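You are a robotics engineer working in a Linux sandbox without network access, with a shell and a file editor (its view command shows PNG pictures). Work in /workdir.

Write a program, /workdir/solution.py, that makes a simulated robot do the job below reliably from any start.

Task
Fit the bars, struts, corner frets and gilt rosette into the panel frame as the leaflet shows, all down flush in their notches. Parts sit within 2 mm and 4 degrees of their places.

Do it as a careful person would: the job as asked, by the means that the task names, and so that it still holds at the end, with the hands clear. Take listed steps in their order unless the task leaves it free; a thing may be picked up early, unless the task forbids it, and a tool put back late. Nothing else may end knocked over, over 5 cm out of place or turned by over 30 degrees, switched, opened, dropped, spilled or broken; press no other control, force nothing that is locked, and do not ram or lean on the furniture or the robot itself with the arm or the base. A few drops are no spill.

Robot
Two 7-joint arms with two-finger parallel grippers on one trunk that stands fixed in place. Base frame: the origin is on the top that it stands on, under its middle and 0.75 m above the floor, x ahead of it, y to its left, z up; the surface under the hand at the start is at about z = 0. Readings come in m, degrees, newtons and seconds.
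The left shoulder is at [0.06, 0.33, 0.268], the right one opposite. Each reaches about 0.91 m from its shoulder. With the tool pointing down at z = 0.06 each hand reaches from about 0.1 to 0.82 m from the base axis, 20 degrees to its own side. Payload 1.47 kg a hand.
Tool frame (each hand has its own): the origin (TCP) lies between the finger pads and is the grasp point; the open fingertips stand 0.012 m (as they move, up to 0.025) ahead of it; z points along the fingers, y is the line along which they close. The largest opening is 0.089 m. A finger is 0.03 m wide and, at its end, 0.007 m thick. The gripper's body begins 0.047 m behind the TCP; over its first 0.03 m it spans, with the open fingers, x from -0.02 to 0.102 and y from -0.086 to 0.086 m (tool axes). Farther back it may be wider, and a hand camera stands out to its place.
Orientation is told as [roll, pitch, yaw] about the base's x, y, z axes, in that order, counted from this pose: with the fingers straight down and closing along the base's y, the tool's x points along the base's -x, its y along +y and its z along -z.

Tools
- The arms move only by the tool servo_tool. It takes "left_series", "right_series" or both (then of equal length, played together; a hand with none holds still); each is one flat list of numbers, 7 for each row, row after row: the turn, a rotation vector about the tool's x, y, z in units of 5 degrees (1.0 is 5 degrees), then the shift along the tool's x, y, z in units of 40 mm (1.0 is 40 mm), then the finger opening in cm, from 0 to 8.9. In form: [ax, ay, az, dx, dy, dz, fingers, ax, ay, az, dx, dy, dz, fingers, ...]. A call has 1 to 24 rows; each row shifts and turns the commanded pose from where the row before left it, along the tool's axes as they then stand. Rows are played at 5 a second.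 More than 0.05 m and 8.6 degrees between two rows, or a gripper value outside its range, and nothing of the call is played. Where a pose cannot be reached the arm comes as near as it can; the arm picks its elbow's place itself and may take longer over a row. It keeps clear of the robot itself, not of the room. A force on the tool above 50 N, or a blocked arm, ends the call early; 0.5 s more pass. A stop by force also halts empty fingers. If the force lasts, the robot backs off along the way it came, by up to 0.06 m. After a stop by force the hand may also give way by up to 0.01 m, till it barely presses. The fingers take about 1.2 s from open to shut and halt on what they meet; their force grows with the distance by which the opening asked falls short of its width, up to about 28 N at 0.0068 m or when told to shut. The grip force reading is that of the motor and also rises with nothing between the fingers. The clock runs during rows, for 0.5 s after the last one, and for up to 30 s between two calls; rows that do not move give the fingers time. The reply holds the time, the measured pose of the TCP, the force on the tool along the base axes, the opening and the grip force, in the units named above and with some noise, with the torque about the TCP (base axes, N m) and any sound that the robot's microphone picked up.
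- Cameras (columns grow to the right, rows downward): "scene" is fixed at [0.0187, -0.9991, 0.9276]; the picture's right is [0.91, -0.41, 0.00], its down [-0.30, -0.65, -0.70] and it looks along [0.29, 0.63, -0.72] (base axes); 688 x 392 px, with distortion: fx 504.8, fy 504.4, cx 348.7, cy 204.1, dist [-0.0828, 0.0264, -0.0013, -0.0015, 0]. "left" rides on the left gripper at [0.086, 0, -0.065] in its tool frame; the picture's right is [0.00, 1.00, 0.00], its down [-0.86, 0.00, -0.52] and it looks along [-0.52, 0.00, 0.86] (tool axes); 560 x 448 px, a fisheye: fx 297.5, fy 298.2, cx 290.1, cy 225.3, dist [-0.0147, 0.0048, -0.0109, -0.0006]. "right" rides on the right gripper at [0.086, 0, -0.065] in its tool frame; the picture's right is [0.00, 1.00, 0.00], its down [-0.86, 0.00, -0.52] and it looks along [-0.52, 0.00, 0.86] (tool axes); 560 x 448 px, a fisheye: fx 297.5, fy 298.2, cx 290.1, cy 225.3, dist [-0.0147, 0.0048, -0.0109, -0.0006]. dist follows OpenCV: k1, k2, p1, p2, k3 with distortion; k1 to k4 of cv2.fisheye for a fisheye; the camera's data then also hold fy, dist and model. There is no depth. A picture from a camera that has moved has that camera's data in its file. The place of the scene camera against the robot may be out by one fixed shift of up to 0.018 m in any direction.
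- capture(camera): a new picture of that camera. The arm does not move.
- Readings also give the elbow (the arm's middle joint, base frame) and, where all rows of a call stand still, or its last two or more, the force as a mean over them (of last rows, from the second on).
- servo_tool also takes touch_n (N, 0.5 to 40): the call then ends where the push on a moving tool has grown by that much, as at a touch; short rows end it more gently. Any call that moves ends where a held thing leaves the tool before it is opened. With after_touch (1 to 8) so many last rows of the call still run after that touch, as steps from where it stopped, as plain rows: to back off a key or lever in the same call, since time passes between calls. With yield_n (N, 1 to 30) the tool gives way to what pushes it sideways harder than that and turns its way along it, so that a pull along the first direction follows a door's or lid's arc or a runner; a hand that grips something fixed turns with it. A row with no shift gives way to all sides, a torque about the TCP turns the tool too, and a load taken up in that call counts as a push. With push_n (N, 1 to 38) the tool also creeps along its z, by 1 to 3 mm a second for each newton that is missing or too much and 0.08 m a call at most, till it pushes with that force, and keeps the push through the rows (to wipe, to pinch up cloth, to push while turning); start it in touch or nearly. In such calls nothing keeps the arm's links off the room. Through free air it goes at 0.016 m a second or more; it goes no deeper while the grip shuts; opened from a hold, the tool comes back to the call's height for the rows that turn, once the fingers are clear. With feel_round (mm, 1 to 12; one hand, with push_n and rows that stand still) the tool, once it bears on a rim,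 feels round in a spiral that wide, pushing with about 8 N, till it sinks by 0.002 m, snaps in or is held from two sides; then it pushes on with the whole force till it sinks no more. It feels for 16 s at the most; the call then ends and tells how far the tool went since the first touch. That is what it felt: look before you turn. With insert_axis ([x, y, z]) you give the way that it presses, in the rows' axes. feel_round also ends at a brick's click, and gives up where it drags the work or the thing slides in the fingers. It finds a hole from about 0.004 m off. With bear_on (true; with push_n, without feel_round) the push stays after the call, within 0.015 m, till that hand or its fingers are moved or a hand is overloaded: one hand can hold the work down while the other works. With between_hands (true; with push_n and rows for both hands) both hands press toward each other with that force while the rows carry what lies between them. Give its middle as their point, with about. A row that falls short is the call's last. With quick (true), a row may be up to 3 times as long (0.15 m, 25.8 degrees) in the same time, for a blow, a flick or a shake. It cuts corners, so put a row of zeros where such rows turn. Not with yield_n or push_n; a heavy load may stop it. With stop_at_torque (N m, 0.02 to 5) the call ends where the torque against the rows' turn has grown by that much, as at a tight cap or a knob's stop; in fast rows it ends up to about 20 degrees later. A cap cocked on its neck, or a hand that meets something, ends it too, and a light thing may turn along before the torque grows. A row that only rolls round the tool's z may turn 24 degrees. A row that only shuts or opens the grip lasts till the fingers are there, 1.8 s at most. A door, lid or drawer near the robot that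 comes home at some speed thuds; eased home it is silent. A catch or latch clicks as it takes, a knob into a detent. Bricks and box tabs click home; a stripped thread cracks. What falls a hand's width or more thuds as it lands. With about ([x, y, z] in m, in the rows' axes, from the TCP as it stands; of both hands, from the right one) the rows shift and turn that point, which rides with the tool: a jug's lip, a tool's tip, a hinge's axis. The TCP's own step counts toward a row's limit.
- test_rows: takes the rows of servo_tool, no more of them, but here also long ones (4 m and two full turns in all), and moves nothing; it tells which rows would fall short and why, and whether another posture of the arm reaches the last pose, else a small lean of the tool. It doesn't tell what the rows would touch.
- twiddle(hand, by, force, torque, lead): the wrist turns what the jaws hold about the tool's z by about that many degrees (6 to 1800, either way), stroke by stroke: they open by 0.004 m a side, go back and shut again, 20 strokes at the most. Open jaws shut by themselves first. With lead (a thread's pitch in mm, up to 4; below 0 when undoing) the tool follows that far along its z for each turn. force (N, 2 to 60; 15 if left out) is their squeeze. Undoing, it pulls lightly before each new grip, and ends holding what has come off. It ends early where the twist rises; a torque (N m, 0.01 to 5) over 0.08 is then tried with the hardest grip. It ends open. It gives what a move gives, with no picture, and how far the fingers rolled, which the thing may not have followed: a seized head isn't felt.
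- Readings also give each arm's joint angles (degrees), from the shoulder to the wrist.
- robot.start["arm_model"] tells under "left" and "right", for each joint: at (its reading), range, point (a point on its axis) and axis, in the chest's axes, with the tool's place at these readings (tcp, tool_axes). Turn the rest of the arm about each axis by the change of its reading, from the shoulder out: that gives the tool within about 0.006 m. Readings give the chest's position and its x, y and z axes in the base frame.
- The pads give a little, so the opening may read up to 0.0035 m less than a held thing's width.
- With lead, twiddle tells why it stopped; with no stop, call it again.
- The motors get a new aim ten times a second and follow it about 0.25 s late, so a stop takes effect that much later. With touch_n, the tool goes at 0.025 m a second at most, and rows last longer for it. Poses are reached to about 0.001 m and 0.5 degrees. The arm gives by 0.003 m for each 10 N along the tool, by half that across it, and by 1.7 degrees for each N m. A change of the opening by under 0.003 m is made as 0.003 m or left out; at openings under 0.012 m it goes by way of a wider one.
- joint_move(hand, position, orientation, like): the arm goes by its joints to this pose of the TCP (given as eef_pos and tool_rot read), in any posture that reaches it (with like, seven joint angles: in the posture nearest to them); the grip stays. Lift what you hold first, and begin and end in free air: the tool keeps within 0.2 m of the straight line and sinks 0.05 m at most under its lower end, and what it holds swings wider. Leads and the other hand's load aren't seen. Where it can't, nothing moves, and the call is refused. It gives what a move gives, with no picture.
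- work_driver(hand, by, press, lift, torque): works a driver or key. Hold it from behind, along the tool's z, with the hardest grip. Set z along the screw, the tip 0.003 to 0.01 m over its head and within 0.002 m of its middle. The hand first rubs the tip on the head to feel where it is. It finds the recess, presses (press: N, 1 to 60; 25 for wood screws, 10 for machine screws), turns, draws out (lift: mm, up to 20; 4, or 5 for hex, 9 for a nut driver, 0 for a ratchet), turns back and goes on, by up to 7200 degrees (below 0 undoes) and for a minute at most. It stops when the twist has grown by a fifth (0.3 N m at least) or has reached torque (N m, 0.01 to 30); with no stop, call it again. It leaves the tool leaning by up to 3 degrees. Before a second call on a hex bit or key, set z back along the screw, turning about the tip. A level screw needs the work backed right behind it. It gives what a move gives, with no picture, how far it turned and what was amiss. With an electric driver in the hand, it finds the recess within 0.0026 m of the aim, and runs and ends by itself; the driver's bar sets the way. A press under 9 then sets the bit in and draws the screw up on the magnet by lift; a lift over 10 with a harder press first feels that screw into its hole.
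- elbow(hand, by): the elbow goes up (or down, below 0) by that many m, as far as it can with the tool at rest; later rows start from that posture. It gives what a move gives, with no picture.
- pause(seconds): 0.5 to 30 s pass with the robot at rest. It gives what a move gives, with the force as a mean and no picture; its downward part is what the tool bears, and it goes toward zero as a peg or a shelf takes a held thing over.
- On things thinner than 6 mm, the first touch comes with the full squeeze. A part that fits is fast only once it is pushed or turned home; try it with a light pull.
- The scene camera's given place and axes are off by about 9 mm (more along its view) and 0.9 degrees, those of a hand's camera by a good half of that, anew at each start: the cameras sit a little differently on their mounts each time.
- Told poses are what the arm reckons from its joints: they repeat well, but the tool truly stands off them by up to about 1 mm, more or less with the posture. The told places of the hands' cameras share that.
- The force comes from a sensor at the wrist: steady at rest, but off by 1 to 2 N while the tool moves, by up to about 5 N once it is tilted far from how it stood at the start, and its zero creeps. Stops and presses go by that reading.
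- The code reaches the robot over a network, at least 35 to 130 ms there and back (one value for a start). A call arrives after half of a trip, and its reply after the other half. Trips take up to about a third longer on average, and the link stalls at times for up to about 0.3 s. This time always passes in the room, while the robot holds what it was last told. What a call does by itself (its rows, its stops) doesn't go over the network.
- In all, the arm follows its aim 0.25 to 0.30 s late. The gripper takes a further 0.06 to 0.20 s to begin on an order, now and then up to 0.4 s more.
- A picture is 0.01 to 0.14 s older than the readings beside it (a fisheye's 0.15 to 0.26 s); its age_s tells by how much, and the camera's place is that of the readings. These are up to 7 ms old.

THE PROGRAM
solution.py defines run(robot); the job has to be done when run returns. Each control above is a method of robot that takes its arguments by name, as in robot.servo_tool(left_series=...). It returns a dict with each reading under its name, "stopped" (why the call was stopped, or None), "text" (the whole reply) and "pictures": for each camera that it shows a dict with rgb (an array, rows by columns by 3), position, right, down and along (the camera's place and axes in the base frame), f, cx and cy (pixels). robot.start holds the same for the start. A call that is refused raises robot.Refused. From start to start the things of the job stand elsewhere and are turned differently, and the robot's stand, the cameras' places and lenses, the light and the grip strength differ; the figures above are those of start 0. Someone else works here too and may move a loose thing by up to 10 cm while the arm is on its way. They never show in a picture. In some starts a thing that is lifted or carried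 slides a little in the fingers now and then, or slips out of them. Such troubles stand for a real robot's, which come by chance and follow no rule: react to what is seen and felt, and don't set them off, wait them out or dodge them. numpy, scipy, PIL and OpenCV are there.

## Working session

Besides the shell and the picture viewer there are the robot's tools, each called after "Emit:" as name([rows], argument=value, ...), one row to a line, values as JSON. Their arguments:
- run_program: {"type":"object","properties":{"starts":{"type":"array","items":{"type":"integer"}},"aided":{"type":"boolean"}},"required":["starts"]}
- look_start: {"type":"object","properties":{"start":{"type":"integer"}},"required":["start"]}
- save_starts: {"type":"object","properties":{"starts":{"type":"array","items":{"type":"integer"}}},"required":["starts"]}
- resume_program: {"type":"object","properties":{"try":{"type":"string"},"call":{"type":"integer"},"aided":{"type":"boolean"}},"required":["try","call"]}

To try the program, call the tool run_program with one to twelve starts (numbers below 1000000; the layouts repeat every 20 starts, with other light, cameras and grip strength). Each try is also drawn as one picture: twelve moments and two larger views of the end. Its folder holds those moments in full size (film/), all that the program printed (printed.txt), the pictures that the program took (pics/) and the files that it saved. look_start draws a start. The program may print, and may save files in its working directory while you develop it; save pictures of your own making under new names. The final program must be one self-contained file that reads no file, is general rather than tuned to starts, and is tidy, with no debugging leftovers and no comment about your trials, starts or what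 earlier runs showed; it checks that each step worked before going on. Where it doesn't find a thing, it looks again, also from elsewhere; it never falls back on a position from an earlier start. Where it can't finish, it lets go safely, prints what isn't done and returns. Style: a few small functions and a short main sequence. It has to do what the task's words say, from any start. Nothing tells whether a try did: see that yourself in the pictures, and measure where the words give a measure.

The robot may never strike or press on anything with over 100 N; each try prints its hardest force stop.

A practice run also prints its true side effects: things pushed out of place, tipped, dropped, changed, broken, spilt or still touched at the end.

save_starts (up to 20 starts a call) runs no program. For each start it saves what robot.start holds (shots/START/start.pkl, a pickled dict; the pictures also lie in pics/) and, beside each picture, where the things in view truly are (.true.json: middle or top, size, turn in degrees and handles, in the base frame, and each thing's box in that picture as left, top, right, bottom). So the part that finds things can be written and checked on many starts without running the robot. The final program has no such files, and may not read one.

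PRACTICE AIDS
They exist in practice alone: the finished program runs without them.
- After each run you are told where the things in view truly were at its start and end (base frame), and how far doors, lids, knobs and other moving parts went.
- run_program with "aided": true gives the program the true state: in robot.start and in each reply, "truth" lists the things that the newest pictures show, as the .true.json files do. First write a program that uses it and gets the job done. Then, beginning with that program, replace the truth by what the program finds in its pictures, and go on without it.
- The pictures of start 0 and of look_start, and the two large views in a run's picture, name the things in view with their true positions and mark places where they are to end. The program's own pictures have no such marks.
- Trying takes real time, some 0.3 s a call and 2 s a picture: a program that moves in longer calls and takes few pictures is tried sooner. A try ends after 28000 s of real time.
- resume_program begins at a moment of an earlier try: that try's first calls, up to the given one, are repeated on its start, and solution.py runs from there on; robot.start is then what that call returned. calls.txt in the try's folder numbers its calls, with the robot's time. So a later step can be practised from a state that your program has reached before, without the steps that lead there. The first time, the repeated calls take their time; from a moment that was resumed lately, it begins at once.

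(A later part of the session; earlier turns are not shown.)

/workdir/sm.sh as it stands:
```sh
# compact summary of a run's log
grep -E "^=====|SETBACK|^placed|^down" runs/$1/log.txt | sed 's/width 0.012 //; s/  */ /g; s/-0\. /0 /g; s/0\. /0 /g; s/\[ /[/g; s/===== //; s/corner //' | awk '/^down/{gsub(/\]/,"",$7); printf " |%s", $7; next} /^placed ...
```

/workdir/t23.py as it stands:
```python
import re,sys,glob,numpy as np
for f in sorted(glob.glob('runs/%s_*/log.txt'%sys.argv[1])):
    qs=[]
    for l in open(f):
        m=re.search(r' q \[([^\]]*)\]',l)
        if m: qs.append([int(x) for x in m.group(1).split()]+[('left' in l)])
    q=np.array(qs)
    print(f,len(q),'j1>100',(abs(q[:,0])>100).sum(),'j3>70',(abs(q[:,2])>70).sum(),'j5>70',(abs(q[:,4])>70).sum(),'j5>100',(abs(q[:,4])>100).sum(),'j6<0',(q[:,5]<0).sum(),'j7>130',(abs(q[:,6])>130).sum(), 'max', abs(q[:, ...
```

Emit:
run_program(starts=[95,96,97,98,99,100,101,102,103,104,105,107])

```text
start 95: the program ran to its end; ended at 697 s after 419 calls; force stops 0; side effects: none; picture: runs/023_start95/film.png
truly, at the start (base frame, m): notched bar middle [0.348, 0.209, 0.021], turned 0.0 degrees; notched bar middle [0.348, 0.309, 0.021], turned 1.0 degrees; bridging bar middle [0.338, 0.259, 0.021], turned -1.0 degrees; bridging bar middle [0.358, 0.359, 0.021], turned 0.0 degrees; short strut middle [0.443, -0.156, 0.021], turned 2.0 degrees; short strut middle [0.443, -0.206, 0.021], turned -2.0 degrees; short strut middle [0.443, -0.256, 0.021], turned 2.0 degrees; short strut middle [0.348, -0.25, 0.021], turned 123.0 degrees; corner fret middle [0.184, -0.155, 0.021], turned 115.0 degrees; corner fret middle [0.403, -0.35, 0.021], turned -105.0 degrees; corner fret middle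 [0.241, -0.355, 0.021], turned -161.0 degrees; corner fret middle [0.321, -0.172, 0.021], turned 67.0 degrees; gilt rosette middle [0.248, -0.266, 0.028], turned -87.0 degrees; panel frame middle [0.338, 0.024, 0.023], turned -90.0 degrees; green work board middle [0.338, 0.024, 0.006], turned -90.0 degrees; lattice panel leaflet middle [0.61, 0.01, 0.133], turned -90.0 degrees
truly, at the end (base frame, m): notched bar middle [0.379, 0.024, 0.025], turned -90.0 degrees; notched bar middle [0.295, 0.024, 0.025], turned -90.0 degrees; bridging bar middle [0.337, 0.066, 0.025], turned 0.0 degrees; bridging bar middle [0.338, -0.018, 0.025], turned 0.0 degrees; short strut middle [0.416, 0.025, 0.025], turned 1.0 degrees; short strut middle [0.338, -0.054, 0.025], turned 90.0 degrees; short strut middle [0.337, 0.104, 0.025], turned 90.0 degrees; short strut middle [0.259, 0.024, 0.025], turned -180.0 degrees; corner fret middle [0.243, -0.07, 0.025], turned -180.0 degrees; corner fret middle [0.432, -0.069, 0.025], turned -90.0 degrees; corner fret middle [0.431, 0.119, 0.025], turned 0.0 degrees; corner fret middle [0.243, 0.118, 0.025], turned 90.0 degrees; gilt rosette middle [0.337, 0.024, 0.032], turned -90.0 degrees; paper cup middle [0.24, -0.52, 0.075], turned -105.0 degrees; sip flap middle [0.338, -0.538, 0.018], turned to 0.0 degrees (shut 0.0, open 184.0); cup lid middle [0.365, -0.545, 0.009], turned -105.0 degrees
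truly, parts that move: sip flap turns from 0 (shut) to 184 (open) degrees: 0 at the start, 0 to 0 on the way, 0 at the end
Looking again: the left hand finds no strut to take.
Not fitted: nothing

start 96: the program ran to its end; ended at 652 s after 426 calls; force stops 0; side effects: none; picture: runs/023_start96/film.png
truly, at the start (base frame, m): notched bar middle [0.398, 0.109, 0.021], turned 0.0 degrees; notched bar middle [0.398, 0.209, 0.021], turned 1.0 degrees; bridging bar middle [0.388, 0.159, 0.021], turned -1.0 degrees; bridging bar middle [0.408, 0.259, 0.021], turned 0.0 degrees; short strut middle [0.493, -0.256, 0.021], turned 2.0 degrees; short strut middle [0.493, -0.306, 0.021], turned -2.0 degrees; short strut middle [0.498, -0.338, 0.021], turned -173.0 degrees; short strut middle [0.458, -0.443, 0.021], turned -47.0 degrees; corner fret middle [0.388, -0.266, 0.021], turned -90.0 degrees; corner fret middle [0.388, -0.346, 0.021], turned 180.0 degrees; corner fret middle [0.365, -0.44, 0.021], turned -31.0 degrees; corner fret middle [0.296, -0.238, 0.021], turned -18.0 degrees; gilt rosette middle [0.251, -0.379, 0.028], turned 4.0 degrees; lattice panel leaflet middle [0.666, -0.056, 0.133], turned -91.0 degrees; cup lid middle [0.837, 0.142, 0.153], turned -4.0 degrees; cup lid middle [0.85, 0.02, 0.153], turned 8.0 degrees
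truly, at the end (base frame, m): notched bar middle [0.43, -0.075, 0.025], turned -90.0 degrees; notched bar middle [0.346, -0.075, 0.025], turned -90.0 degrees; bridging bar middle [0.388, -0.033, 0.025], turned 0.0 degrees; bridging bar middle [0.388, -0.117, 0.025], turned 0.0 degrees; short strut middle [0.467, -0.075, 0.025], turned 0.0 degrees; short strut middle [0.309, -0.075, 0.025], turned 0.0 degrees; short strut middle [0.388, 0.004, 0.025], turned -90.0 degrees; short strut middle [0.388, -0.154, 0.025], turned -90.0 degrees; corner fret middle [0.481, -0.169, 0.025], turned -89.0 degrees; corner fret middle [0.294, -0.169, 0.025], turned 180.0 degrees; corner fret middle [0.293, 0.019, 0.025], turned 90.0 degrees; corner fret middle [0.482, 0.019, 0.025], turned 0.0 degrees; gilt rosette middle [0.388, -0.075, 0.032], turned 90.0 degrees; paper cup middle [0.29, -0.62, 0.075], turned -105.0 degrees; sip flap middle [0.388, -0.638, 0.018], turned to 0.0 degrees (shut 0.0, open 184.0); cup lid middle [0.415, -0.645, 0.009], turned -105.0 degrees
truly, parts that move: sip flap turns from 0 (shut) to 184 (open) degrees: 0 at the start, 0 to 0 on the way, 0 at the end
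Looking again: the left hand finds no strut to take.
Not fitted: nothing

start 97: the program ran to its end; ended at 707 s after 432 calls; force stops 0; side effects: none; picture: runs/023_start97/film.png
truly, at the start (base frame, m): notched bar middle [0.348, 0.159, 0.021], turned 0.0 degrees; notched bar middle [0.348, 0.259, 0.021], turned 1.0 degrees; bridging bar middle [0.338, 0.209, 0.021], turned -1.0 degrees; bridging bar middle [0.358, 0.309, 0.021], turned 0.0 degrees; short strut middle [0.443, -0.206, 0.021], turned 2.0 degrees; short strut middle [0.414, -0.385, 0.021], turned -29.0 degrees; short strut middle [0.485, -0.286, 0.021], turned -25.0 degrees; short strut middle [0.443, -0.356, 0.021], turned -2.0 degrees; corner fret middle [0.338, -0.216, 0.021], turned -90.0 degrees; corner fret middle [0.364, -0.285, 0.021], turned -18.0 degrees; corner fret middle [0.327, -0.363, 0.021], turned -92.0 degrees; corner fret middle [0.199, -0.266, 0.021], turned 159.0 degrees; gilt rosette middle [0.21, -0.377, 0.028], turned -55.0 degrees; panel frame middle [0.338, -0.026, 0.023], turned -90.0 degrees; green work board middle [0.338, -0.026, 0.006], turned -90.0 degrees; lattice panel leaflet middle [0.619, -0.03, 0.133], turned -92.0 degrees
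truly, at the end (base frame, m): notched bar middle [0.38, -0.024, 0.025], turned -90.0 degrees; notched bar middle [0.295, -0.025, 0.025], turned -90.0 degrees; bridging bar middle [0.337, 0.018, 0.025], turned 0.0 degrees; bridging bar middle [0.337, -0.066, 0.025], turned 0.0 degrees; short strut middle [0.417, -0.024, 0.025], turned 0.0 degrees; short strut middle [0.337, -0.104, 0.025], turned 90.0 degrees; short strut middle [0.259, -0.024, 0.025], turned 0.0 degrees; short strut middle [0.337, 0.055, 0.025], turned 90.0 degrees; corner fret middle [0.432, -0.119, 0.025], turned -90.0 degrees; corner fret middle [0.243, 0.07, 0.025], turned 90.0 degrees; corner fret middle [0.432, 0.07, 0.025], turned 0.0 degrees; corner fret middle [0.244, -0.119, 0.025], turned -180.0 degrees; gilt rosette middle [0.337, -0.024, 0.032], turned 0.0 degrees; paper cup middle [0.24, -0.57, 0.075], turned -105.0 degrees; sip flap middle [0.338, -0.588, 0.018], turned to 0.0 degrees (shut 0.0, open 184.0); cup lid middle [0.365, -0.595, 0.009], turned -105.0 degrees
truly, parts that move: sip flap turns from 0 (shut) to 184 (open) degrees: 0 at the start, 0 to 0 on the way, 0 at the end
Looking again: the left hand finds no strut to take.
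Not fitted: nothing

start 98: the program ran to its end; ended at 653 s after 414 calls; force stops 0; side effects: none; picture: runs/023_start98/film.png
truly, at the start (base frame, m): notched bar middle [0.348, 0.209, 0.021], turned 0.0 degrees; notched bar middle [0.398, 0.308, 0.021], turned 10.0 degrees; bridging bar middle [0.307, 0.437, 0.009], turned -175.0 degrees; bridging bar middle [0.358, 0.359, 0.021], turned 0.0 degrees; short strut middle [0.443, -0.156, 0.021], turned 2.0 degrees; short strut middle [0.44, -0.203, 0.021], turned 21.0 degrees; short strut middle [0.379, -0.234, 0.021], turned 89.0 degrees; short strut middle [0.484, -0.258, 0.021], turned 16.0 degrees; corner fret middle [0.338, -0.166, 0.021], turned -90.0 degrees; corner fret middle [0.338, -0.246, 0.021], turned 180.0 degrees; corner fret middle [0.252, -0.232, 0.021], turned -19.0 degrees; corner fret middle [0.268, -0.166, 0.021], turned 90.0 degrees; gilt rosette middle [0.224, -0.333, 0.028], turned 49.0 degrees; lattice panel leaflet middle [0.61, 0.01, 0.133], turned -90.0 degrees; panel frame middle [0.338, 0.024, 0.023], turned -90.0 degrees; green work board middle [0.338, 0.024, 0.006], turned -90.0 degrees
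truly, at the end (base frame, m): notched bar middle [0.379, 0.025, 0.025], turned -90.0 degrees; notched bar middle [0.295, 0.025, 0.025], turned -90.0 degrees; bridging bar middle [0.337, -0.017, 0.025], turned -180.0 degrees; bridging bar middle [0.336, 0.067, 0.025], turned 0.0 degrees; short strut middle [0.416, 0.025, 0.025], turned 0.0 degrees; short strut middle [0.336, 0.104, 0.025], turned 90.0 degrees; short strut middle [0.337, -0.054, 0.025], turned 90.0 degrees; short strut middle [0.257, 0.025, 0.025], turned 0.0 degrees; corner fret middle [0.431, -0.069, 0.025], turned -89.0 degrees; corner fret middle [0.243, -0.07, 0.025], turned -180.0 degrees; corner fret middle [0.431, 0.119, 0.025], turned 1.0 degrees; corner fret middle [0.242, 0.119, 0.025], turned 90.0 degrees; gilt rosette middle [0.336, 0.026, 0.032], turned 90.0 degrees; paper cup middle [0.24, -0.52, 0.075], turned -105.0 degrees; sip flap middle [0.338, -0.538, 0.018], turned to 0.0 degrees (shut 0.0, open 184.0); cup lid middle [0.365, -0.545, 0.009], turned -105.0 degrees
truly, parts that move: sip flap turns from 0 (shut) to 184 (open) degrees: 0 at the start, 0 to 0 on the way, 0 at the end
Looking again: the left hand finds no strut to take.
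Not fitted: nothing

start 99: the program ran to its end; ended at 778 s after 455 calls; force stops 0; side effects: none; picture: runs/023_start99/film.png
truly, at the start (base frame, m): notched bar middle [0.398, 0.159, 0.021], turned 0.0 degrees; notched bar middle [0.398, 0.259, 0.021], turned 1.0 degrees; bridging bar middle [0.388, 0.209, 0.021], turned -1.0 degrees; bridging bar middle [0.408, 0.309, 0.021], turned 0.0 degrees; short strut middle [0.524, -0.137, 0.021], turned -90.0 degrees; short strut middle [0.493, -0.256, 0.021], turned -2.0 degrees; short strut middle [0.463, -0.283, 0.021], turned 22.0 degrees; short strut middle [0.493, -0.356, 0.021], turned -2.0 degrees; corner fret middle [0.388, -0.216, 0.021], turned -90.0 degrees; corner fret middle [0.384, -0.291, 0.021], turned 96.0 degrees; corner fret middle [0.237, -0.373, 0.021], turned -86.0 degrees; corner fret middle [0.472, -0.435, 0.008], turned -166.0 degrees; gilt rosette middle [0.293, -0.221, 0.028], turned 175.0 degrees; panel frame middle [0.388, -0.026, 0.023], turned -90.0 degrees; green work board middle [0.388, -0.026, 0.006], turned -90.0 degrees; lattice panel leaflet middle [0.669, -0.076, 0.133], turned -91.0 degrees
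truly, at the end (base frame, m): notched bar middle [0.43, -0.025, 0.025], turned -90.0 degrees; notched bar middle [0.346, -0.025, 0.025], turned -90.0 degrees; bridging bar middle [0.388, 0.017, 0.025], turned 0.0 degrees; bridging bar middle [0.389, -0.067, 0.025], turned 0.0 degrees; short strut middle [0.388, -0.104, 0.025], turned -90.0 degrees; short strut middle [0.31, -0.025, 0.025], turned 0.0 degrees; short strut middle [0.388, 0.054, 0.025], turned 90.0 degrees; short strut middle [0.468, -0.025, 0.025], turned 0.0 degrees; corner fret middle [0.482, -0.119, 0.025], turned -89.0 degrees; corner fret middle [0.294, -0.119, 0.025], turned 180.0 degrees; corner fret middle [0.483, 0.069, 0.025], turned 0.0 degrees; corner fret middle [0.294, 0.069, 0.025], turned 90.0 degrees; gilt rosette middle [0.388, -0.025, 0.032], turned -180.0 degrees; paper cup middle [0.29, -0.57, 0.075], turned -105.0 degrees; sip flap middle [0.388, -0.588, 0.018], turned to 0.0 degrees (shut 0.0, open 184.0); cup lid middle [0.415, -0.595, 0.009], turned -105.0 degrees
truly, parts that move: sip flap turns from 0 (shut) to 184 (open) degrees: 0 at the start, 0 to 0 on the way, 0 at the end
Looking again: the left hand finds no strut to take.
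Not fitted: nothing

start 100: the program ran to its end; ended at 809 s after 519 calls; force stops 0; side effects: none; picture: runs/023_start100/film.png
truly, at the start (base frame, m): notched bar middle [0.348, 0.109, 0.021], turned 0.0 degrees; notched bar middle [0.385, 0.228, 0.021], turned -10.0 degrees; bridging bar middle [0.338, 0.159, 0.021], turned -1.0 degrees; bridging bar middle [0.358, 0.259, 0.021], turned 0.0 degrees; short strut middle [0.443, -0.256, 0.021], turned 2.0 degrees; short strut middle [0.397, -0.433, 0.021], turned 169.0 degrees; short strut middle [0.447, -0.323, 0.021], turned 88.0 degrees; short strut middle [0.443, -0.406, 0.021], turned -2.0 degrees; corner fret middle [0.225, -0.291, 0.021], turned -50.0 degrees; corner fret middle [0.368, -0.34, 0.021], turned 28.0 degrees; corner fret middle [0.311, -0.438, 0.021], turned 104.0 degrees; corner fret middle [0.523, -0.348, 0.009], turned -42.0 degrees; gilt rosette middle [0.203, -0.437, 0.028], turned -82.0 degrees; lattice panel leaflet middle [0.621, -0.08, 0.133], turned -88.0 degrees; sip flap middle [0.754, -0.402, 0.162], turned to 0.0 degrees (shut 0.0, open 184.0); cup lid middle [0.755, -0.375, 0.153], turned -1.0 degrees
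truly, at the end (base frame, m): notched bar middle [0.38, -0.075, 0.025], turned -90.0 degrees; notched bar middle [0.296, -0.075, 0.025], turned -90.0 degrees; bridging bar middle [0.338, -0.033, 0.025], turned 0.0 degrees; bridging bar middle [0.338, -0.117, 0.025], turned 0.0 degrees; short strut middle [0.417, -0.075, 0.025], turned 0.0 degrees; short strut middle [0.259, -0.075, 0.025], turned 180.0 degrees; short strut middle [0.338, -0.155, 0.025], turned 90.0 degrees; short strut middle [0.338, 0.004, 0.025], turned 90.0 degrees; corner fret middle [0.432, -0.17, 0.025], turned -90.0 degrees; corner fret middle [0.243, 0.019, 0.025], turned 90.0 degrees; corner fret middle [0.432, 0.019, 0.025], turned 0.0 degrees; corner fret middle [0.244, -0.17, 0.025], turned -180.0 degrees; gilt rosette middle [0.338, -0.075, 0.032], turned 0.0 degrees; paper cup middle [0.24, -0.62, 0.075], turned -105.0 degrees; sip flap middle [0.338, -0.638, 0.018], turned to 0.0 degrees (shut 0.0, open 184.0); cup lid middle [0.365, -0.645, 0.009], turned -105.0 degrees
truly, parts that move: sip flap turns from 0 (shut) to 184 (open) degrees: 0 at the start, 0 to 0 on the way, 0 at the end
Looking again: the left hand was stopped on its way.
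Looking again: the left hand finds no strut to take.
Looking again: the rosette has slid in the fingers.
Not fitted: nothing

start 101: the program ran to its end; ended at 660 s after 404 calls; force stops 0; side effects: none; picture: runs/023_start101/film.png
truly, at the start (base frame, m): notched bar middle [0.398, 0.209, 0.021], turned 0.0 degrees; notched bar middle [0.398, 0.309, 0.021], turned 1.0 degrees; bridging bar middle [0.388, 0.259, 0.021], turned -1.0 degrees; bridging bar middle [0.408, 0.359, 0.021], turned 0.0 degrees; short strut middle [0.493, -0.156, 0.021], turned 2.0 degrees; short strut middle [0.493, -0.206, 0.021], turned -2.0 degrees; short strut middle [0.383, -0.308, 0.021], turned 62.0 degrees; short strut middle [0.458, -0.304, 0.021], turned 25.0 degrees; corner fret middle [0.565, -0.343, 0.017], turned 86.0 degrees; corner fret middle [0.388, -0.246, 0.021], turned 180.0 degrees; corner fret middle [0.363, -0.151, 0.021], turned -13.0 degrees; corner fret middle [0.272, -0.159, 0.021], turned -34.0 degrees; gilt rosette middle [0.233, -0.33, 0.028], turned 46.0 degrees; panel frame middle [0.388, 0.024, 0.023], turned -90.0 degrees; green work board middle [0.388, 0.024, 0.006], turned -90.0 degrees; lattice panel leaflet middle [0.66, 0.01, 0.133], turned -90.0 degrees
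truly, at the end (base frame, m): notched bar middle [0.43, 0.025, 0.025], turned -90.0 degrees; notched bar middle [0.346, 0.024, 0.025], turned -90.0 degrees; bridging bar middle [0.388, 0.066, 0.025], turned 0.0 degrees; bridging bar middle [0.388, -0.017, 0.025], turned 0.0 degrees; short strut middle [0.309, 0.024, 0.025], turned 0.0 degrees; short strut middle [0.467, 0.024, 0.025], turned 0.0 degrees; short strut middle [0.388, -0.054, 0.025], turned 90.0 degrees; short strut middle [0.388, 0.104, 0.025], turned 90.0 degrees; corner fret middle [0.294, 0.118, 0.025], turned 90.0 degrees; corner fret middle [0.294, -0.07, 0.025], turned -179.0 degrees; corner fret middle [0.482, 0.118, 0.025], turned 0.0 degrees; corner fret middle [0.482, -0.07, 0.025], turned -89.0 degrees; gilt rosette middle [0.388, 0.024, 0.032], turned 90.0 degrees; paper cup middle [0.29, -0.52, 0.075], turned -105.0 degrees; sip flap middle [0.388, -0.538, 0.018], turned to 0.0 degrees (shut 0.0, open 184.0); cup lid middle [0.415, -0.545, 0.009], turned -105.0 degrees
truly, parts that move: sip flap turns from 0 (shut) to 184 (open) degrees: 0 at the start, 0 to 0 on the way, 0 at the end
Looking again: the left hand finds no strut to take.
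Not fitted: nothing

start 102: the program ran to its end; ended at 797 s after 500 calls; force stops 0; side effects: none; picture: runs/023_start102/film.png
truly, at the start (base frame, m): notched bar middle [0.398, 0.159, 0.021], turned 0.0 degrees; notched bar middle [0.398, 0.259, 0.021], turned 1.0 degrees; bridging bar middle [0.35, 0.218, 0.021], turned 178.0 degrees; bridging bar middle [0.408, 0.309, 0.021], turned 0.0 degrees; short strut middle [0.497, -0.207, 0.021], turned 168.0 degrees; short strut middle [0.486, -0.386, 0.021], turned 152.0 degrees; short strut middle [0.455, -0.286, 0.021], turned 104.0 degrees; short strut middle [0.493, -0.356, 0.021], turned -2.0 degrees; corner fret middle [0.388, -0.216, 0.021], turned -90.0 degrees; corner fret middle [0.369, -0.325, 0.021], turned 159.0 degrees; corner fret middle [0.291, -0.384, 0.021], turned -83.0 degrees; corner fret middle [0.318, -0.216, 0.021], turned 90.0 degrees; gilt rosette middle [0.298, -0.316, 0.028], turned -87.0 degrees; panel frame middle [0.388, -0.026, 0.023], turned -90.0 degrees; green work board middle [0.388, -0.026, 0.006], turned -90.0 degrees; lattice panel leaflet middle [0.66, -0.04, 0.133], turned -90.0 degrees
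truly, at the end (base frame, m): notched bar middle [0.429, -0.027, 0.025], turned -90.0 degrees; notched bar middle [0.345, -0.027, 0.025], turned -90.0 degrees; bridging bar middle [0.387, 0.015, 0.025], turned 180.0 degrees; bridging bar middle [0.387, -0.069, 0.025], turned 0.0 degrees; short strut middle [0.466, -0.027, 0.025], turned 180.0 degrees; short strut middle [0.387, -0.106, 0.025], turned -90.0 degrees; short strut middle [0.308, -0.027, 0.025], turned 180.0 degrees; short strut middle [0.387, 0.052, 0.025], turned 90.0 degrees; corner fret middle [0.481, -0.121, 0.025], turned -90.0 degrees; corner fret middle [0.293, -0.121, 0.025], turned -180.0 degrees; corner fret middle [0.481, 0.067, 0.025], turned 0.0 degrees; corner fret middle [0.293, 0.067, 0.025], turned 90.0 degrees; gilt rosette middle [0.387, -0.027, 0.032], turned -90.0 degrees; paper cup middle [0.29, -0.57, 0.075], turned -105.0 degrees; sip flap middle [0.388, -0.588, 0.018], turned to 0.0 degrees (shut 0.0, open 184.0); cup lid middle [0.415, -0.595, 0.009], turned -105.0 degrees
truly, parts that move: sip flap turns from 0 (shut) to 184 (open) degrees: 0 at the start, 0 to 0 on the way, 0 at the end
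Looking again: the left hand finds no strut to take.
Looking again: the corner fret does not go in.
Not fitted: nothing

start 103: the program ran to its end; ended at 796 s after 488 calls; force stops 0; side effects: none; picture: runs/023_start103/film.png
truly, at the start (base frame, m): notched bar middle [0.348, 0.059, 0.021], turned 0.0 degrees; notched bar middle [0.348, 0.159, 0.021], turned 1.0 degrees; bridging bar middle [0.287, 0.126, 0.021], turned -9.0 degrees; bridging bar middle [0.358, 0.209, 0.021], turned 0.0 degrees; short strut middle [0.443, -0.306, 0.021], turned 2.0 degrees; short strut middle [0.443, -0.356, 0.021], turned -2.0 degrees; short strut middle [0.351, -0.345, 0.021], turned -119.0 degrees; short strut middle [0.416, -0.438, 0.021], turned -35.0 degrees; corner fret middle [0.384, -0.539, 0.017], turned -46.0 degrees; corner fret middle [0.347, -0.447, 0.021], turned 88.0 degrees; corner fret middle [0.512, -0.485, 0.016], turned 156.0 degrees; corner fret middle [0.258, -0.305, 0.021], turned 136.0 degrees; gilt rosette middle [0.233, -0.422, 0.028], turned -83.0 degrees; paper cup middle [0.24, -0.67, 0.075], turned -105.0 degrees; panel frame middle [0.338, -0.126, 0.023], turned -90.0 degrees; sip flap middle [0.338, -0.688, 0.018], turned to 0.0 degrees (shut 0.0, open 184.0)
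truly, at the end (base frame, m): notched bar middle [0.381, -0.125, 0.025], turned -90.0 degrees; notched bar middle [0.297, -0.125, 0.025], turned -90.0 degrees; bridging bar middle [0.339, -0.083, 0.025], turned 0.0 degrees; bridging bar middle [0.339, -0.167, 0.025], turned 0.0 degrees; short strut middle [0.26, -0.125, 0.025], turned 0.0 degrees; short strut middle [0.339, -0.046, 0.025], turned 90.0 degrees; short strut middle [0.339, -0.204, 0.025], turned -90.0 degrees; short strut middle [0.418, -0.125, 0.025], turned 0.0 degrees; corner fret middle [0.433, -0.031, 0.025], turned 0.0 degrees; corner fret middle [0.245, -0.031, 0.025], turned 91.0 degrees; corner fret middle [0.433, -0.219, 0.025], turned -90.0 degrees; corner fret middle [0.245, -0.219, 0.025], turned -180.0 degrees; gilt rosette middle [0.339, -0.125, 0.032], turned 0.0 degrees; paper cup middle [0.24, -0.67, 0.075], turned -105.0 degrees; panel frame middle [0.339, -0.125, 0.023], turned -90.0 degrees; green work board middle [0.338, -0.126, 0.006], turned -90.0 degrees
truly, parts that move: sip flap turns from 0 (shut) to 184 (open) degrees: 0 at the start, 0 to 0 on the way, 0 at the end
Looking again: the left hand finds no strut to take.
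Looking again: the strut has slid in the fingers.
Not fitted: nothing

start 104: the program ran to its end; ended at 633 s after 400 calls; force stops 0; side effects: none; picture: runs/023_start104/film.png
truly, at the start (base frame, m): notched bar middle [0.398, 0.159, 0.021], turned 0.0 degrees; notched bar middle [0.398, 0.259, 0.021], turned 1.0 degrees; bridging bar middle [0.388, 0.209, 0.021], turned -1.0 degrees; bridging bar middle [0.408, 0.309, 0.021], turned 0.0 degrees; short strut middle [0.493, -0.206, 0.021], turned 2.0 degrees; short strut middle [0.486, -0.263, 0.021], turned 171.0 degrees; short strut middle [0.533, -0.39, 0.021], turned 144.0 degrees; short strut middle [0.499, -0.323, 0.021], turned -38.0 degrees; corner fret middle [0.22, -0.267, 0.021], turned 179.0 degrees; corner fret middle [0.388, -0.296, 0.021], turned 180.0 degrees; corner fret middle [0.388, -0.371, 0.021], turned 0.0 degrees; corner fret middle [0.376, -0.216, 0.021], turned -41.0 degrees; gilt rosette middle [0.267, -0.397, 0.028], turned 137.0 degrees; panel frame middle [0.388, -0.026, 0.023], turned -90.0 degrees; lattice panel leaflet middle [0.672, -0.016, 0.133], turned -93.0 degrees; green work board middle [0.388, -0.026, 0.006], turned -90.0 degrees
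truly, at the end (base frame, m): notched bar middle [0.43, -0.025, 0.025], turned -90.0 degrees; notched bar middle [0.346, -0.026, 0.025], turned -90.0 degrees; bridging bar middle [0.388, 0.017, 0.025], turned 0.0 degrees; bridging bar middle [0.388, -0.067, 0.025], turned 0.0 degrees; short strut middle [0.467, -0.026, 0.025], turned 0.0 degrees; short strut middle [0.309, -0.026, 0.025], turned 180.0 degrees; short strut middle [0.388, 0.054, 0.025], turned 90.0 degrees; short strut middle [0.388, -0.105, 0.025], turned -90.0 degrees; corner fret middle [0.482, 0.068, 0.025], turned 0.0 degrees; corner fret middle [0.294, -0.12, 0.025], turned 180.0 degrees; corner fret middle [0.294, 0.069, 0.025], turned 90.0 degrees; corner fret middle [0.482, -0.12, 0.025], turned -90.0 degrees; gilt rosette middle [0.388, -0.025, 0.032], turned -180.0 degrees; paper cup middle [0.29, -0.57, 0.075], turned -105.0 degrees; sip flap middle [0.388, -0.588, 0.018], turned to 0.0 degrees (shut 0.0, open 184.0); cup lid middle [0.415, -0.595, 0.009], turned -105.0 degrees
truly, parts that move: sip flap turns from 0 (shut) to 184 (open) degrees: 0 at the start, 0 to 0 on the way, 0 at the end
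Looking again: the left hand finds no strut to take.
Not fitted: nothing

start 105: the program ran to its end; ended at 630 s after 409 calls; force stops 0; side effects: none; picture: runs/023_start105/film.png
truly, at the start (base frame, m): notched bar middle [0.398, 0.209, 0.021], turned 0.0 degrees; notched bar middle [0.398, 0.309, 0.021], turned 1.0 degrees; bridging bar middle [0.388, 0.259, 0.021], turned -1.0 degrees; bridging bar middle [0.408, 0.359, 0.021], turned 0.0 degrees; short strut middle [0.493, -0.156, 0.021], turned 2.0 degrees; short strut middle [0.465, -0.282, 0.021], turned -7.0 degrees; short strut middle [0.493, -0.256, 0.021], turned 2.0 degrees; short strut middle [0.46, -0.342, 0.021], turned -103.0 degrees; corner fret middle [0.312, -0.149, 0.021], turned 57.0 degrees; corner fret middle [0.388, -0.246, 0.021], turned 180.0 degrees; corner fret middle [0.37, -0.344, 0.021], turned -160.0 degrees; corner fret middle [0.238, -0.223, 0.021], turned -127.0 degrees; gilt rosette middle [0.256, -0.332, 0.028], turned 165.0 degrees; panel frame middle [0.388, 0.024, 0.023], turned -90.0 degrees; green work board middle [0.388, 0.024, 0.006], turned -90.0 degrees; lattice panel leaflet middle [0.672, -0.005, 0.133], turned -90.0 degrees
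truly, at the end (base frame, m): notched bar middle [0.43, 0.024, 0.025], turned -90.0 degrees; notched bar middle [0.346, 0.024, 0.025], turned -90.0 degrees; bridging bar middle [0.388, 0.066, 0.025], turned 0.0 degrees; bridging bar middle [0.388, -0.018, 0.025], turned 0.0 degrees; short strut middle [0.467, 0.025, 0.025], turned 0.0 degrees; short strut middle [0.309, 0.024, 0.025], turned 0.0 degrees; short strut middle [0.388, 0.104, 0.025], turned 90.0 degrees; short strut middle [0.388, -0.055, 0.025], turned -90.0 degrees; corner fret middle [0.294, 0.118, 0.025], turned 90.0 degrees; corner fret middle [0.294, -0.07, 0.025], turned -180.0 degrees; corner fret middle [0.482, -0.07, 0.025], turned -90.0 degrees; corner fret middle [0.482, 0.118, 0.025], turned -1.0 degrees; gilt rosette middle [0.388, 0.024, 0.032], turned -180.0 degrees; paper cup middle [0.29, -0.52, 0.075], turned -105.0 degrees; sip flap middle [0.388, -0.538, 0.018], turned to 0.0 degrees (shut 0.0, open 184.0); cup lid middle [0.415, -0.545, 0.009], turned -105.0 degrees
truly, parts that move: sip flap turns from 0 (shut) to 184 (open) degrees: 0 at the start, 0 to 0 on the way, 0 at the end
Looking again: the left hand finds no strut to take.
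Not fitted: nothing

start 107: the program ran to its end; ended at 810 s after 486 calls; force stops 0; side effects: none; picture: runs/023_start107/film.png
truly, at the start (base frame, m): notched bar middle [0.398, 0.109, 0.021], turned 0.0 degrees; notched bar middle [0.425, 0.239, 0.021], turned 176.0 degrees; bridging bar middle [0.388, 0.159, 0.021], turned -1.0 degrees; bridging bar middle [0.408, 0.259, 0.021], turned 0.0 degrees; short strut middle [0.455, -0.261, 0.021], turned 177.0 degrees; short strut middle [0.493, -0.306, 0.021], turned -2.0 degrees; short strut middle [0.533, -0.361, 0.021], turned 61.0 degrees; short strut middle [0.457, -0.43, 0.021], turned -5.0 degrees; corner fret middle [0.388, -0.266, 0.021], turned -90.0 degrees; corner fret middle [0.392, -0.314, 0.021], turned 10.0 degrees; corner fret middle [0.314, -0.47, 0.02], turned 39.0 degrees; corner fret middle [0.318, -0.266, 0.021], turned 90.0 degrees; gilt rosette middle [0.233, -0.319, 0.028], turned -102.0 degrees; panel frame middle [0.388, -0.076, 0.023], turned -90.0 degrees; green work board middle [0.388, -0.076, 0.006], turned -90.0 degrees; lattice panel leaflet middle [0.669, -0.106, 0.133], turned -90.0 degrees
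truly, at the end (base frame, m): notched bar middle [0.346, -0.077, 0.025], turned -90.0 degrees; notched bar middle [0.43, -0.076, 0.025], turned 90.0 degrees; bridging bar middle [0.388, -0.034, 0.025], turned 0.0 degrees; bridging bar middle [0.389, -0.119, 0.025], turned 0.0 degrees; short strut middle [0.467, -0.076, 0.025], turned -180.0 degrees; short strut middle [0.309, -0.076, 0.025], turned 0.0 degrees; short strut middle [0.389, -0.155, 0.025], turned 90.0 degrees; short strut middle [0.388, 0.003, 0.025], turned 90.0 degrees; corner fret middle [0.482, -0.17, 0.025], turned -90.0 degrees; corner fret middle [0.294, 0.018, 0.025], turned 90.0 degrees; corner fret middle [0.482, 0.018, 0.025], turned 0.0 degrees; corner fret middle [0.294, -0.171, 0.025], turned -180.0 degrees; gilt rosette middle [0.389, -0.077, 0.032], turned -90.0 degrees; paper cup middle [0.29, -0.62, 0.075], turned -105.0 degrees; sip flap middle [0.388, -0.638, 0.018], turned to 0.0 degrees (shut 0.0, open 184.0); cup lid middle [0.415, -0.645, 0.009], turned -105.0 degrees
truly, parts that move: sip flap turns from 0 (shut) to 184 (open) degrees: 0 at the start, 0 to 0 on the way, 0 at the end
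Looking again: the left hand finds no strut to take.
Looking again: the corner fret is not where it was.
Not fitted: nothing
```

View /workdir/runs/023_start102/film.png

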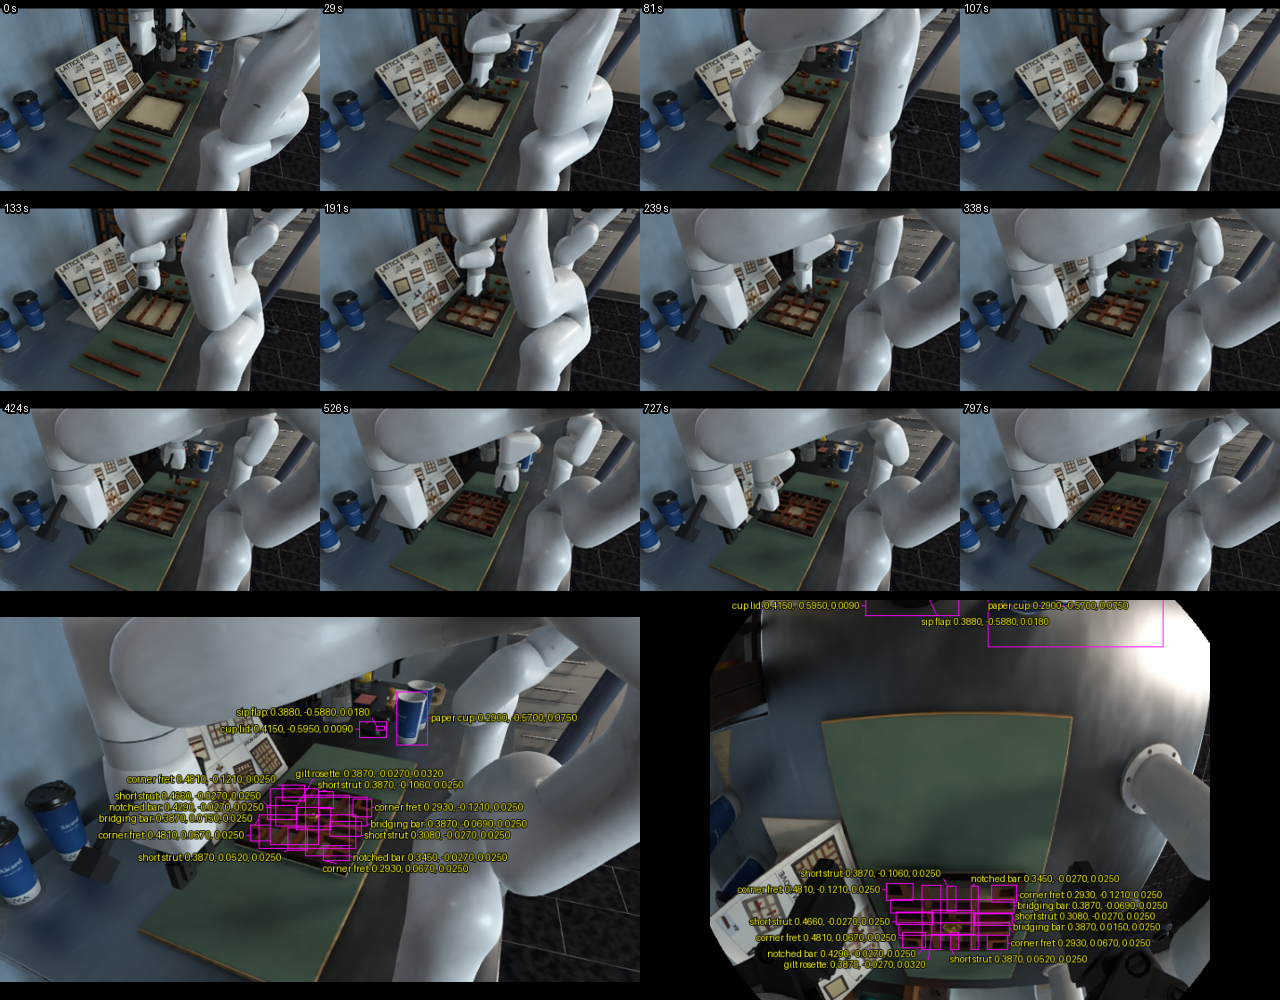

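```bash
cd /workdir; python3 t23.py 023; grep -c UNTANG runs/023_*/log.txt | tr '\n' ' '; for s in 95 96 97 98 99 100 101 102 103 104 105 107; do echo; echo "## $s"; sh sm.sh 023_start$s | sed 's/ open.* t / t /; s/seat cost //' | awk '{printf "%s; ", $0}' | sed 's/ t [0-9.]*//g; s/ => True//g; s/ width 0.0[0-9]*//g'; done
```

```text
runs/023_start100/log.txt 409 j1>100 17 j3>70 26 j5>70 0 j5>100 0 j6<0 0 j7>130 15 max [167  67 172 177  49  91 152]
runs/023_start101/log.txt 322 j1>100 0 j3>70 0 j5>70 8 j5>100 0 j6<0 3 j7>130 14 max [ 75  46  49 176  77  85 144]
runs/023_start102/log.txt 401 j1>100 0 j3>70 0 j5>70 0 j5>100 0 j6<0 0 j7>130 40 max [ 47  46  61 177  32  85 144]
runs/023_start103/log.txt 390 j1>100 21 j3>70 26 j5>70 0 j5>100 0 j6<0 3 j7>130 15 max [171  85 166 180  63  92 159]
runs/023_start104/log.txt 318 j1>100 17 j3>70 26 j5>70 0 j5>100 0 j6<0 0 j7>130 22 max [166  54 167 177  32  91 153]
runs/023_start105/log.txt 327 j1>100 0 j3>70 0 j5>70 0 j5>100 0 j6<0 0 j7>130 4 max [ 53  46  64 177  35  88 145]
runs/023_start107/log.txt 389 j1>100 0 j3>70 8 j5>70 0 j5>100 0 j6<0 0 j7>130 31 max [ 89  81 135 176  61 116 157]
runs/023_start95/log.txt 337 j1>100 0 j3>70 0 j5>70 0 j5>100 0 j6<0 0 j7>130 10 max [ 66  57  48 176  47  84 145]
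runs/023_start96/log.txt 344 j1>100 18 j3>70 26 j5>70 0 j5>100 0 j6<0 0 j7>130 10 max [168  52 170 173  33  90 152]
runs/023_start97/log.txt 350 j1>100 0 j3>70 0 j5>70 0 j5>100 0 j6<0 0 j7>130 14 max [ 60  57  68 172  37  89 148]
runs/023_start98/log.txt 332 j1>100 0 j3>70 0 j5>70 0 j5>100 0 j6<0 0 j7>130 10 max [ 49  57  50 180  37  84 143]
runs/023_start99/log.txt 370 j1>100 0 j3>70 0 j5>70 6 j5>100 0 j6<0 0 j7>130 13 max [ 64  47  41 173  82  84 167]
runs/023_start100/log.txt:1 runs/023_start101/log.txt:0 runs/023_start102/log.txt:0 runs/023_start103/log.txt:1 runs/023_start104/log.txt:1 runs/023_start105/log.txt:0 runs/023_start107/log.txt:1 runs/023_start95/log.txt:0 runs/023_start96/log.txt:1 runs/023_start97/log.txt:0 runs/023_start98/log.txt:0 runs/023_start99/log.txt:0 
## 95
notched bar 0.339 |0.29; notched bar 0.479 |6.29 |0.27; bridging bar 0.558 |-0.12; bridging bar 0.702 |-0.48; SETBACK the left hand finds no strut to take 8.3; strut 0.181 |16.2 |0.1; strut 0.657 |15.74 |-0.15; strut 0.739 |7.21 |0.51; strut 0.927 |7.01 |0.11; fret 6.046 |7.13 |6.8 |6.4 |5.91; fret 6.397 |5.57; fret 6.712 |5.57; fret 10.778 |16.62 |9.09 |6.29; rosette 5.73 |0.51; 
## 96
notched bar 0.411 |5.75 |-0.08; notched bar 0.517 |3.5 |1.53; bridging bar 0.511 |8.46 |-0.17; bridging bar 0.625 |7.37 |0.64; SETBACK the left hand finds no strut to take 4.1; strut 0.794 |0.11; strut 2.614 |8.09 |0.17; strut 2.066 |8.28 |2.08; strut 6.527 |-0.18; fret 6.024 |6.76 |4.74; fret 6.164 |4.71; fret 6.529 |17.31 |8.49 |4.36; fret 6.73 |15.11 |4.98; rosette 5.86 |7.74 |-0.17; 
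## 97
notched bar 0.368 |-0.49; notched bar 0.499 |4.95 |0.14; bridging bar 0.536 |6.88 |-0.14; bridging bar 0.671 |-0.21; SETBACK the left hand finds no strut to take 8.3; strut 0.725 |8.43 |0.13; strut 0.764 |15.49 |8.09 |0.09; strut 5.893 |7.79 |0.19; strut 7.397 |0.29; fret 6.009 |4.75; fret 6.263 |7.1 |4.55; fret 6.686 |8.16 |8.12 |4.1; fret 9.479 |7.36 |5.82; rosette 9.248 |7.41 |4.51 |4.45 |4.37; 
## 98
notched bar 0.394 |-0.22; notched bar 0.479 |-0.23; bridging bar 0.658 |7.79 |-0.21; bridging bar 17.861 |6.93 |-0.64; SETBACK the left hand finds no strut to take 8.2; strut 0.653 |8.25 |0.15; strut 2.419 |7.39 |0.03; strut 7.627 |7.48 |0.09; strut 7.848 |7.51 |0.41; fret 5.993 |6.22; fret 6.142 |4.28; fret 6.174 |4.36; fret 10.493 |7.17 |4.63; rosette 9.108 |9.21 |0.91; 
## 99
notched bar 0.388 |-0.34; notched bar 0.503 |0.35; bridging bar 0.527 |-0.15; bridging bar 0.65 |-0.6; strut SHIFT cost 14.429; strut 0.116 |16.27 |7.47 |-0.03; SETBACK the left hand finds no strut to take 8.3; strut 0.833 |7.85 |-0.05; strut 5.833 |7.93 |-0.27; strut 0.789 |16.12 |0.02; fret 6.011 |7.8 |4.07; fret 6.371 |5.08; fret SHIFT cost 3.554; fret 7.248 |16.17 |7.49 |5.63; fret SHIFT cost 56.32 open 0.071 lift 0.0 tips [21.23 21.23 7.84] [0.63 0.63 -0.45] at [474.29 -424.81 26.82] [-0.62 -0.64 ; fret 7.828 |5.08; rosette 2.24 |7.47 |6.78 |6.48 |5.57; 
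## 100
notched bar 0.472; SETBACK the left hand was stopped on its way 80.3; notched bar 1.293 |-0.07; notched bar 2.053 |0.11; bridging bar 0.516 |5.38 |-0.15; bridging bar 0.639 |0.86; SETBACK the left hand finds no strut to take 4.2; strut 0.274 |-0.08; strut 0.678 |15.58 |7.19 |-0.12; strut 1.329 |8.44 |-0.06; strut 2.801 |-0.23; fret 5.98 |4.79; fret 7.419 |8.05 |5.34; fret SHIFT cost 4.406; fret 7.017 |4.57; fret 33.669 |1.95; rosette 8.106; SETBACK the rosette has slid in the fingers 665.5; rosette 2.339 |15.15 |7.85 |-0.05; 
## 101
notched bar 0.367 |1.52; notched bar 0.488 |0.06; bridging bar 0.544 |6.53 |-0.18; bridging bar 0.672 |0.09; SETBACK the left hand finds no strut to take 9.3; strut 0.161 |8.07 |0.16; strut 0.219 |7.87 |0.27; strut 0.694 |7.62 |0.42; strut 0.816 |7.29 |-0.21; fret 6.15 |7.6 |4.26; fret 6.254 |4.85; fret 6.526 |15.93 |7.23 |4.15; fret 22.421 |0.93; rosette 7.134 |8.31 |0.6; 
## 102
notched bar 0.387 |3.77 |0.45; notched bar 0.502 |2.36; bridging bar 0.53 |6.63 |-0.24; bridging bar 0.65 |6.4 |0.01; SETBACK the left hand finds no strut to take 8.2; strut 0.289 |15.07 |7.47 |-0.13; strut 2.158 |15.18 |0.27; strut 5.731 |7.35 |0.12; strut 7.597 |8.51 |0.01; fret 6.01 |6.71 |4.29; fret 6.182 |4.73; fret 6.217 |7.49 |4.87; fret 8.545 |7.13 |6.7 |6.7 |6.8 |6.84 |6.84 |6.98 |6.98 |6.78 |6.93 |6.93 |6.89; SETBACK the fret does not go in 612.8; fret 6.639 |8.49 |8.45 |5.33; rosette 2.404 |0.11; 
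## 103
notched bar 0.427 |0.09; notched bar 0.532 |0.66; bridging bar 0.523 |8.54 |8.42 |2.4; bridging bar 0.608 |-0.5; SETBACK the left hand finds no strut to take 3.2; strut 0.123 |15.77 |8.57 |0.07; strut 0.895; SETBACK the strut has slid in the fingers 326.3; strut 0.299 |7.67 |0.07; strut 0.97 |-0.24; strut 0.994 |8.38 |0.08; fret 6.42 |7.95 |5.04; fret 8.476 |7.68 |3.85; fret 18.023 |17.17 |8.97 |9.07 |8.67 |16.38 |8.78 |8.78 |8.88 |16.83 |8.13 |8.13 |3.78; fret 28.624 |8.3 |-0.03; rosette 5.652 |0.42; 
## 104
notched bar 0.389 |-0.77; notched bar 0.503 |0.33; bridging bar 0.527 |7.09 |0.68; bridging bar 0.648 |0.49; SETBACK the left hand finds no strut to take 4.3; strut 0.7 |8.48 |0.39; strut 0.918 |0.09; strut 3.118 |-0.02; strut 8.366 |7.47 |0.07; fret 6.159 |8.33 |5.26; fret 6.296 |7.64 |5.39; fret 6.605 |4.85; fret 10.422 |5.33; rosette 4.229 |0.26; 
## 105
notched bar 0.366 |4.28 |0.46; notched bar 0.487 |7.41 |0.02; bridging bar 0.544 |0.69; bridging bar 0.673 |-0.16; SETBACK the left hand finds no strut to take 8.2; strut 0.275 |-0.07; strut 0.734 |7.14 |-0.16; strut 5.987 |7.04 |0.04; strut 0.34 |0.07; fret 6.003 |7.86 |4.79; fret 6.149 |5.06; fret 6.921 |4.27; fret 7.834 |4.76; rosette 5.863 |15.78 |8.07 |0.47; 
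## 107
notched bar 0.478 |0.1; notched bar 14.917 |12.12 |4.59 |0.9; bridging bar 0.512 |-0.45; bridging bar 0.626 |-0.16; SETBACK the left hand finds no strut to take 8.4; strut 0.22 |-0.17; strut 0.784 |7.75 |0.05; strut 1.201 |0.06; strut 2.779 |7.44 |-0.06; fret 6.025 |16.42 |5.57; fret 6.268 |4.55; fret 6.481 |7.21 |4.95; fret SHIFT cost 12.445 open 0.071 lift 0.0 tips [13.1 13.1 -1.48] [-0.28 -0.28 -0.92] at [312.44 -488.18 11.7 ] [0.27 0.28 ; fret 7.65; SETBACK the fret is not where it was 591.2; fret SHIFT cost 22.57; fret 7.307 |8.31 |5.15; rosette 6.597 |7.79 |0.19; 
```

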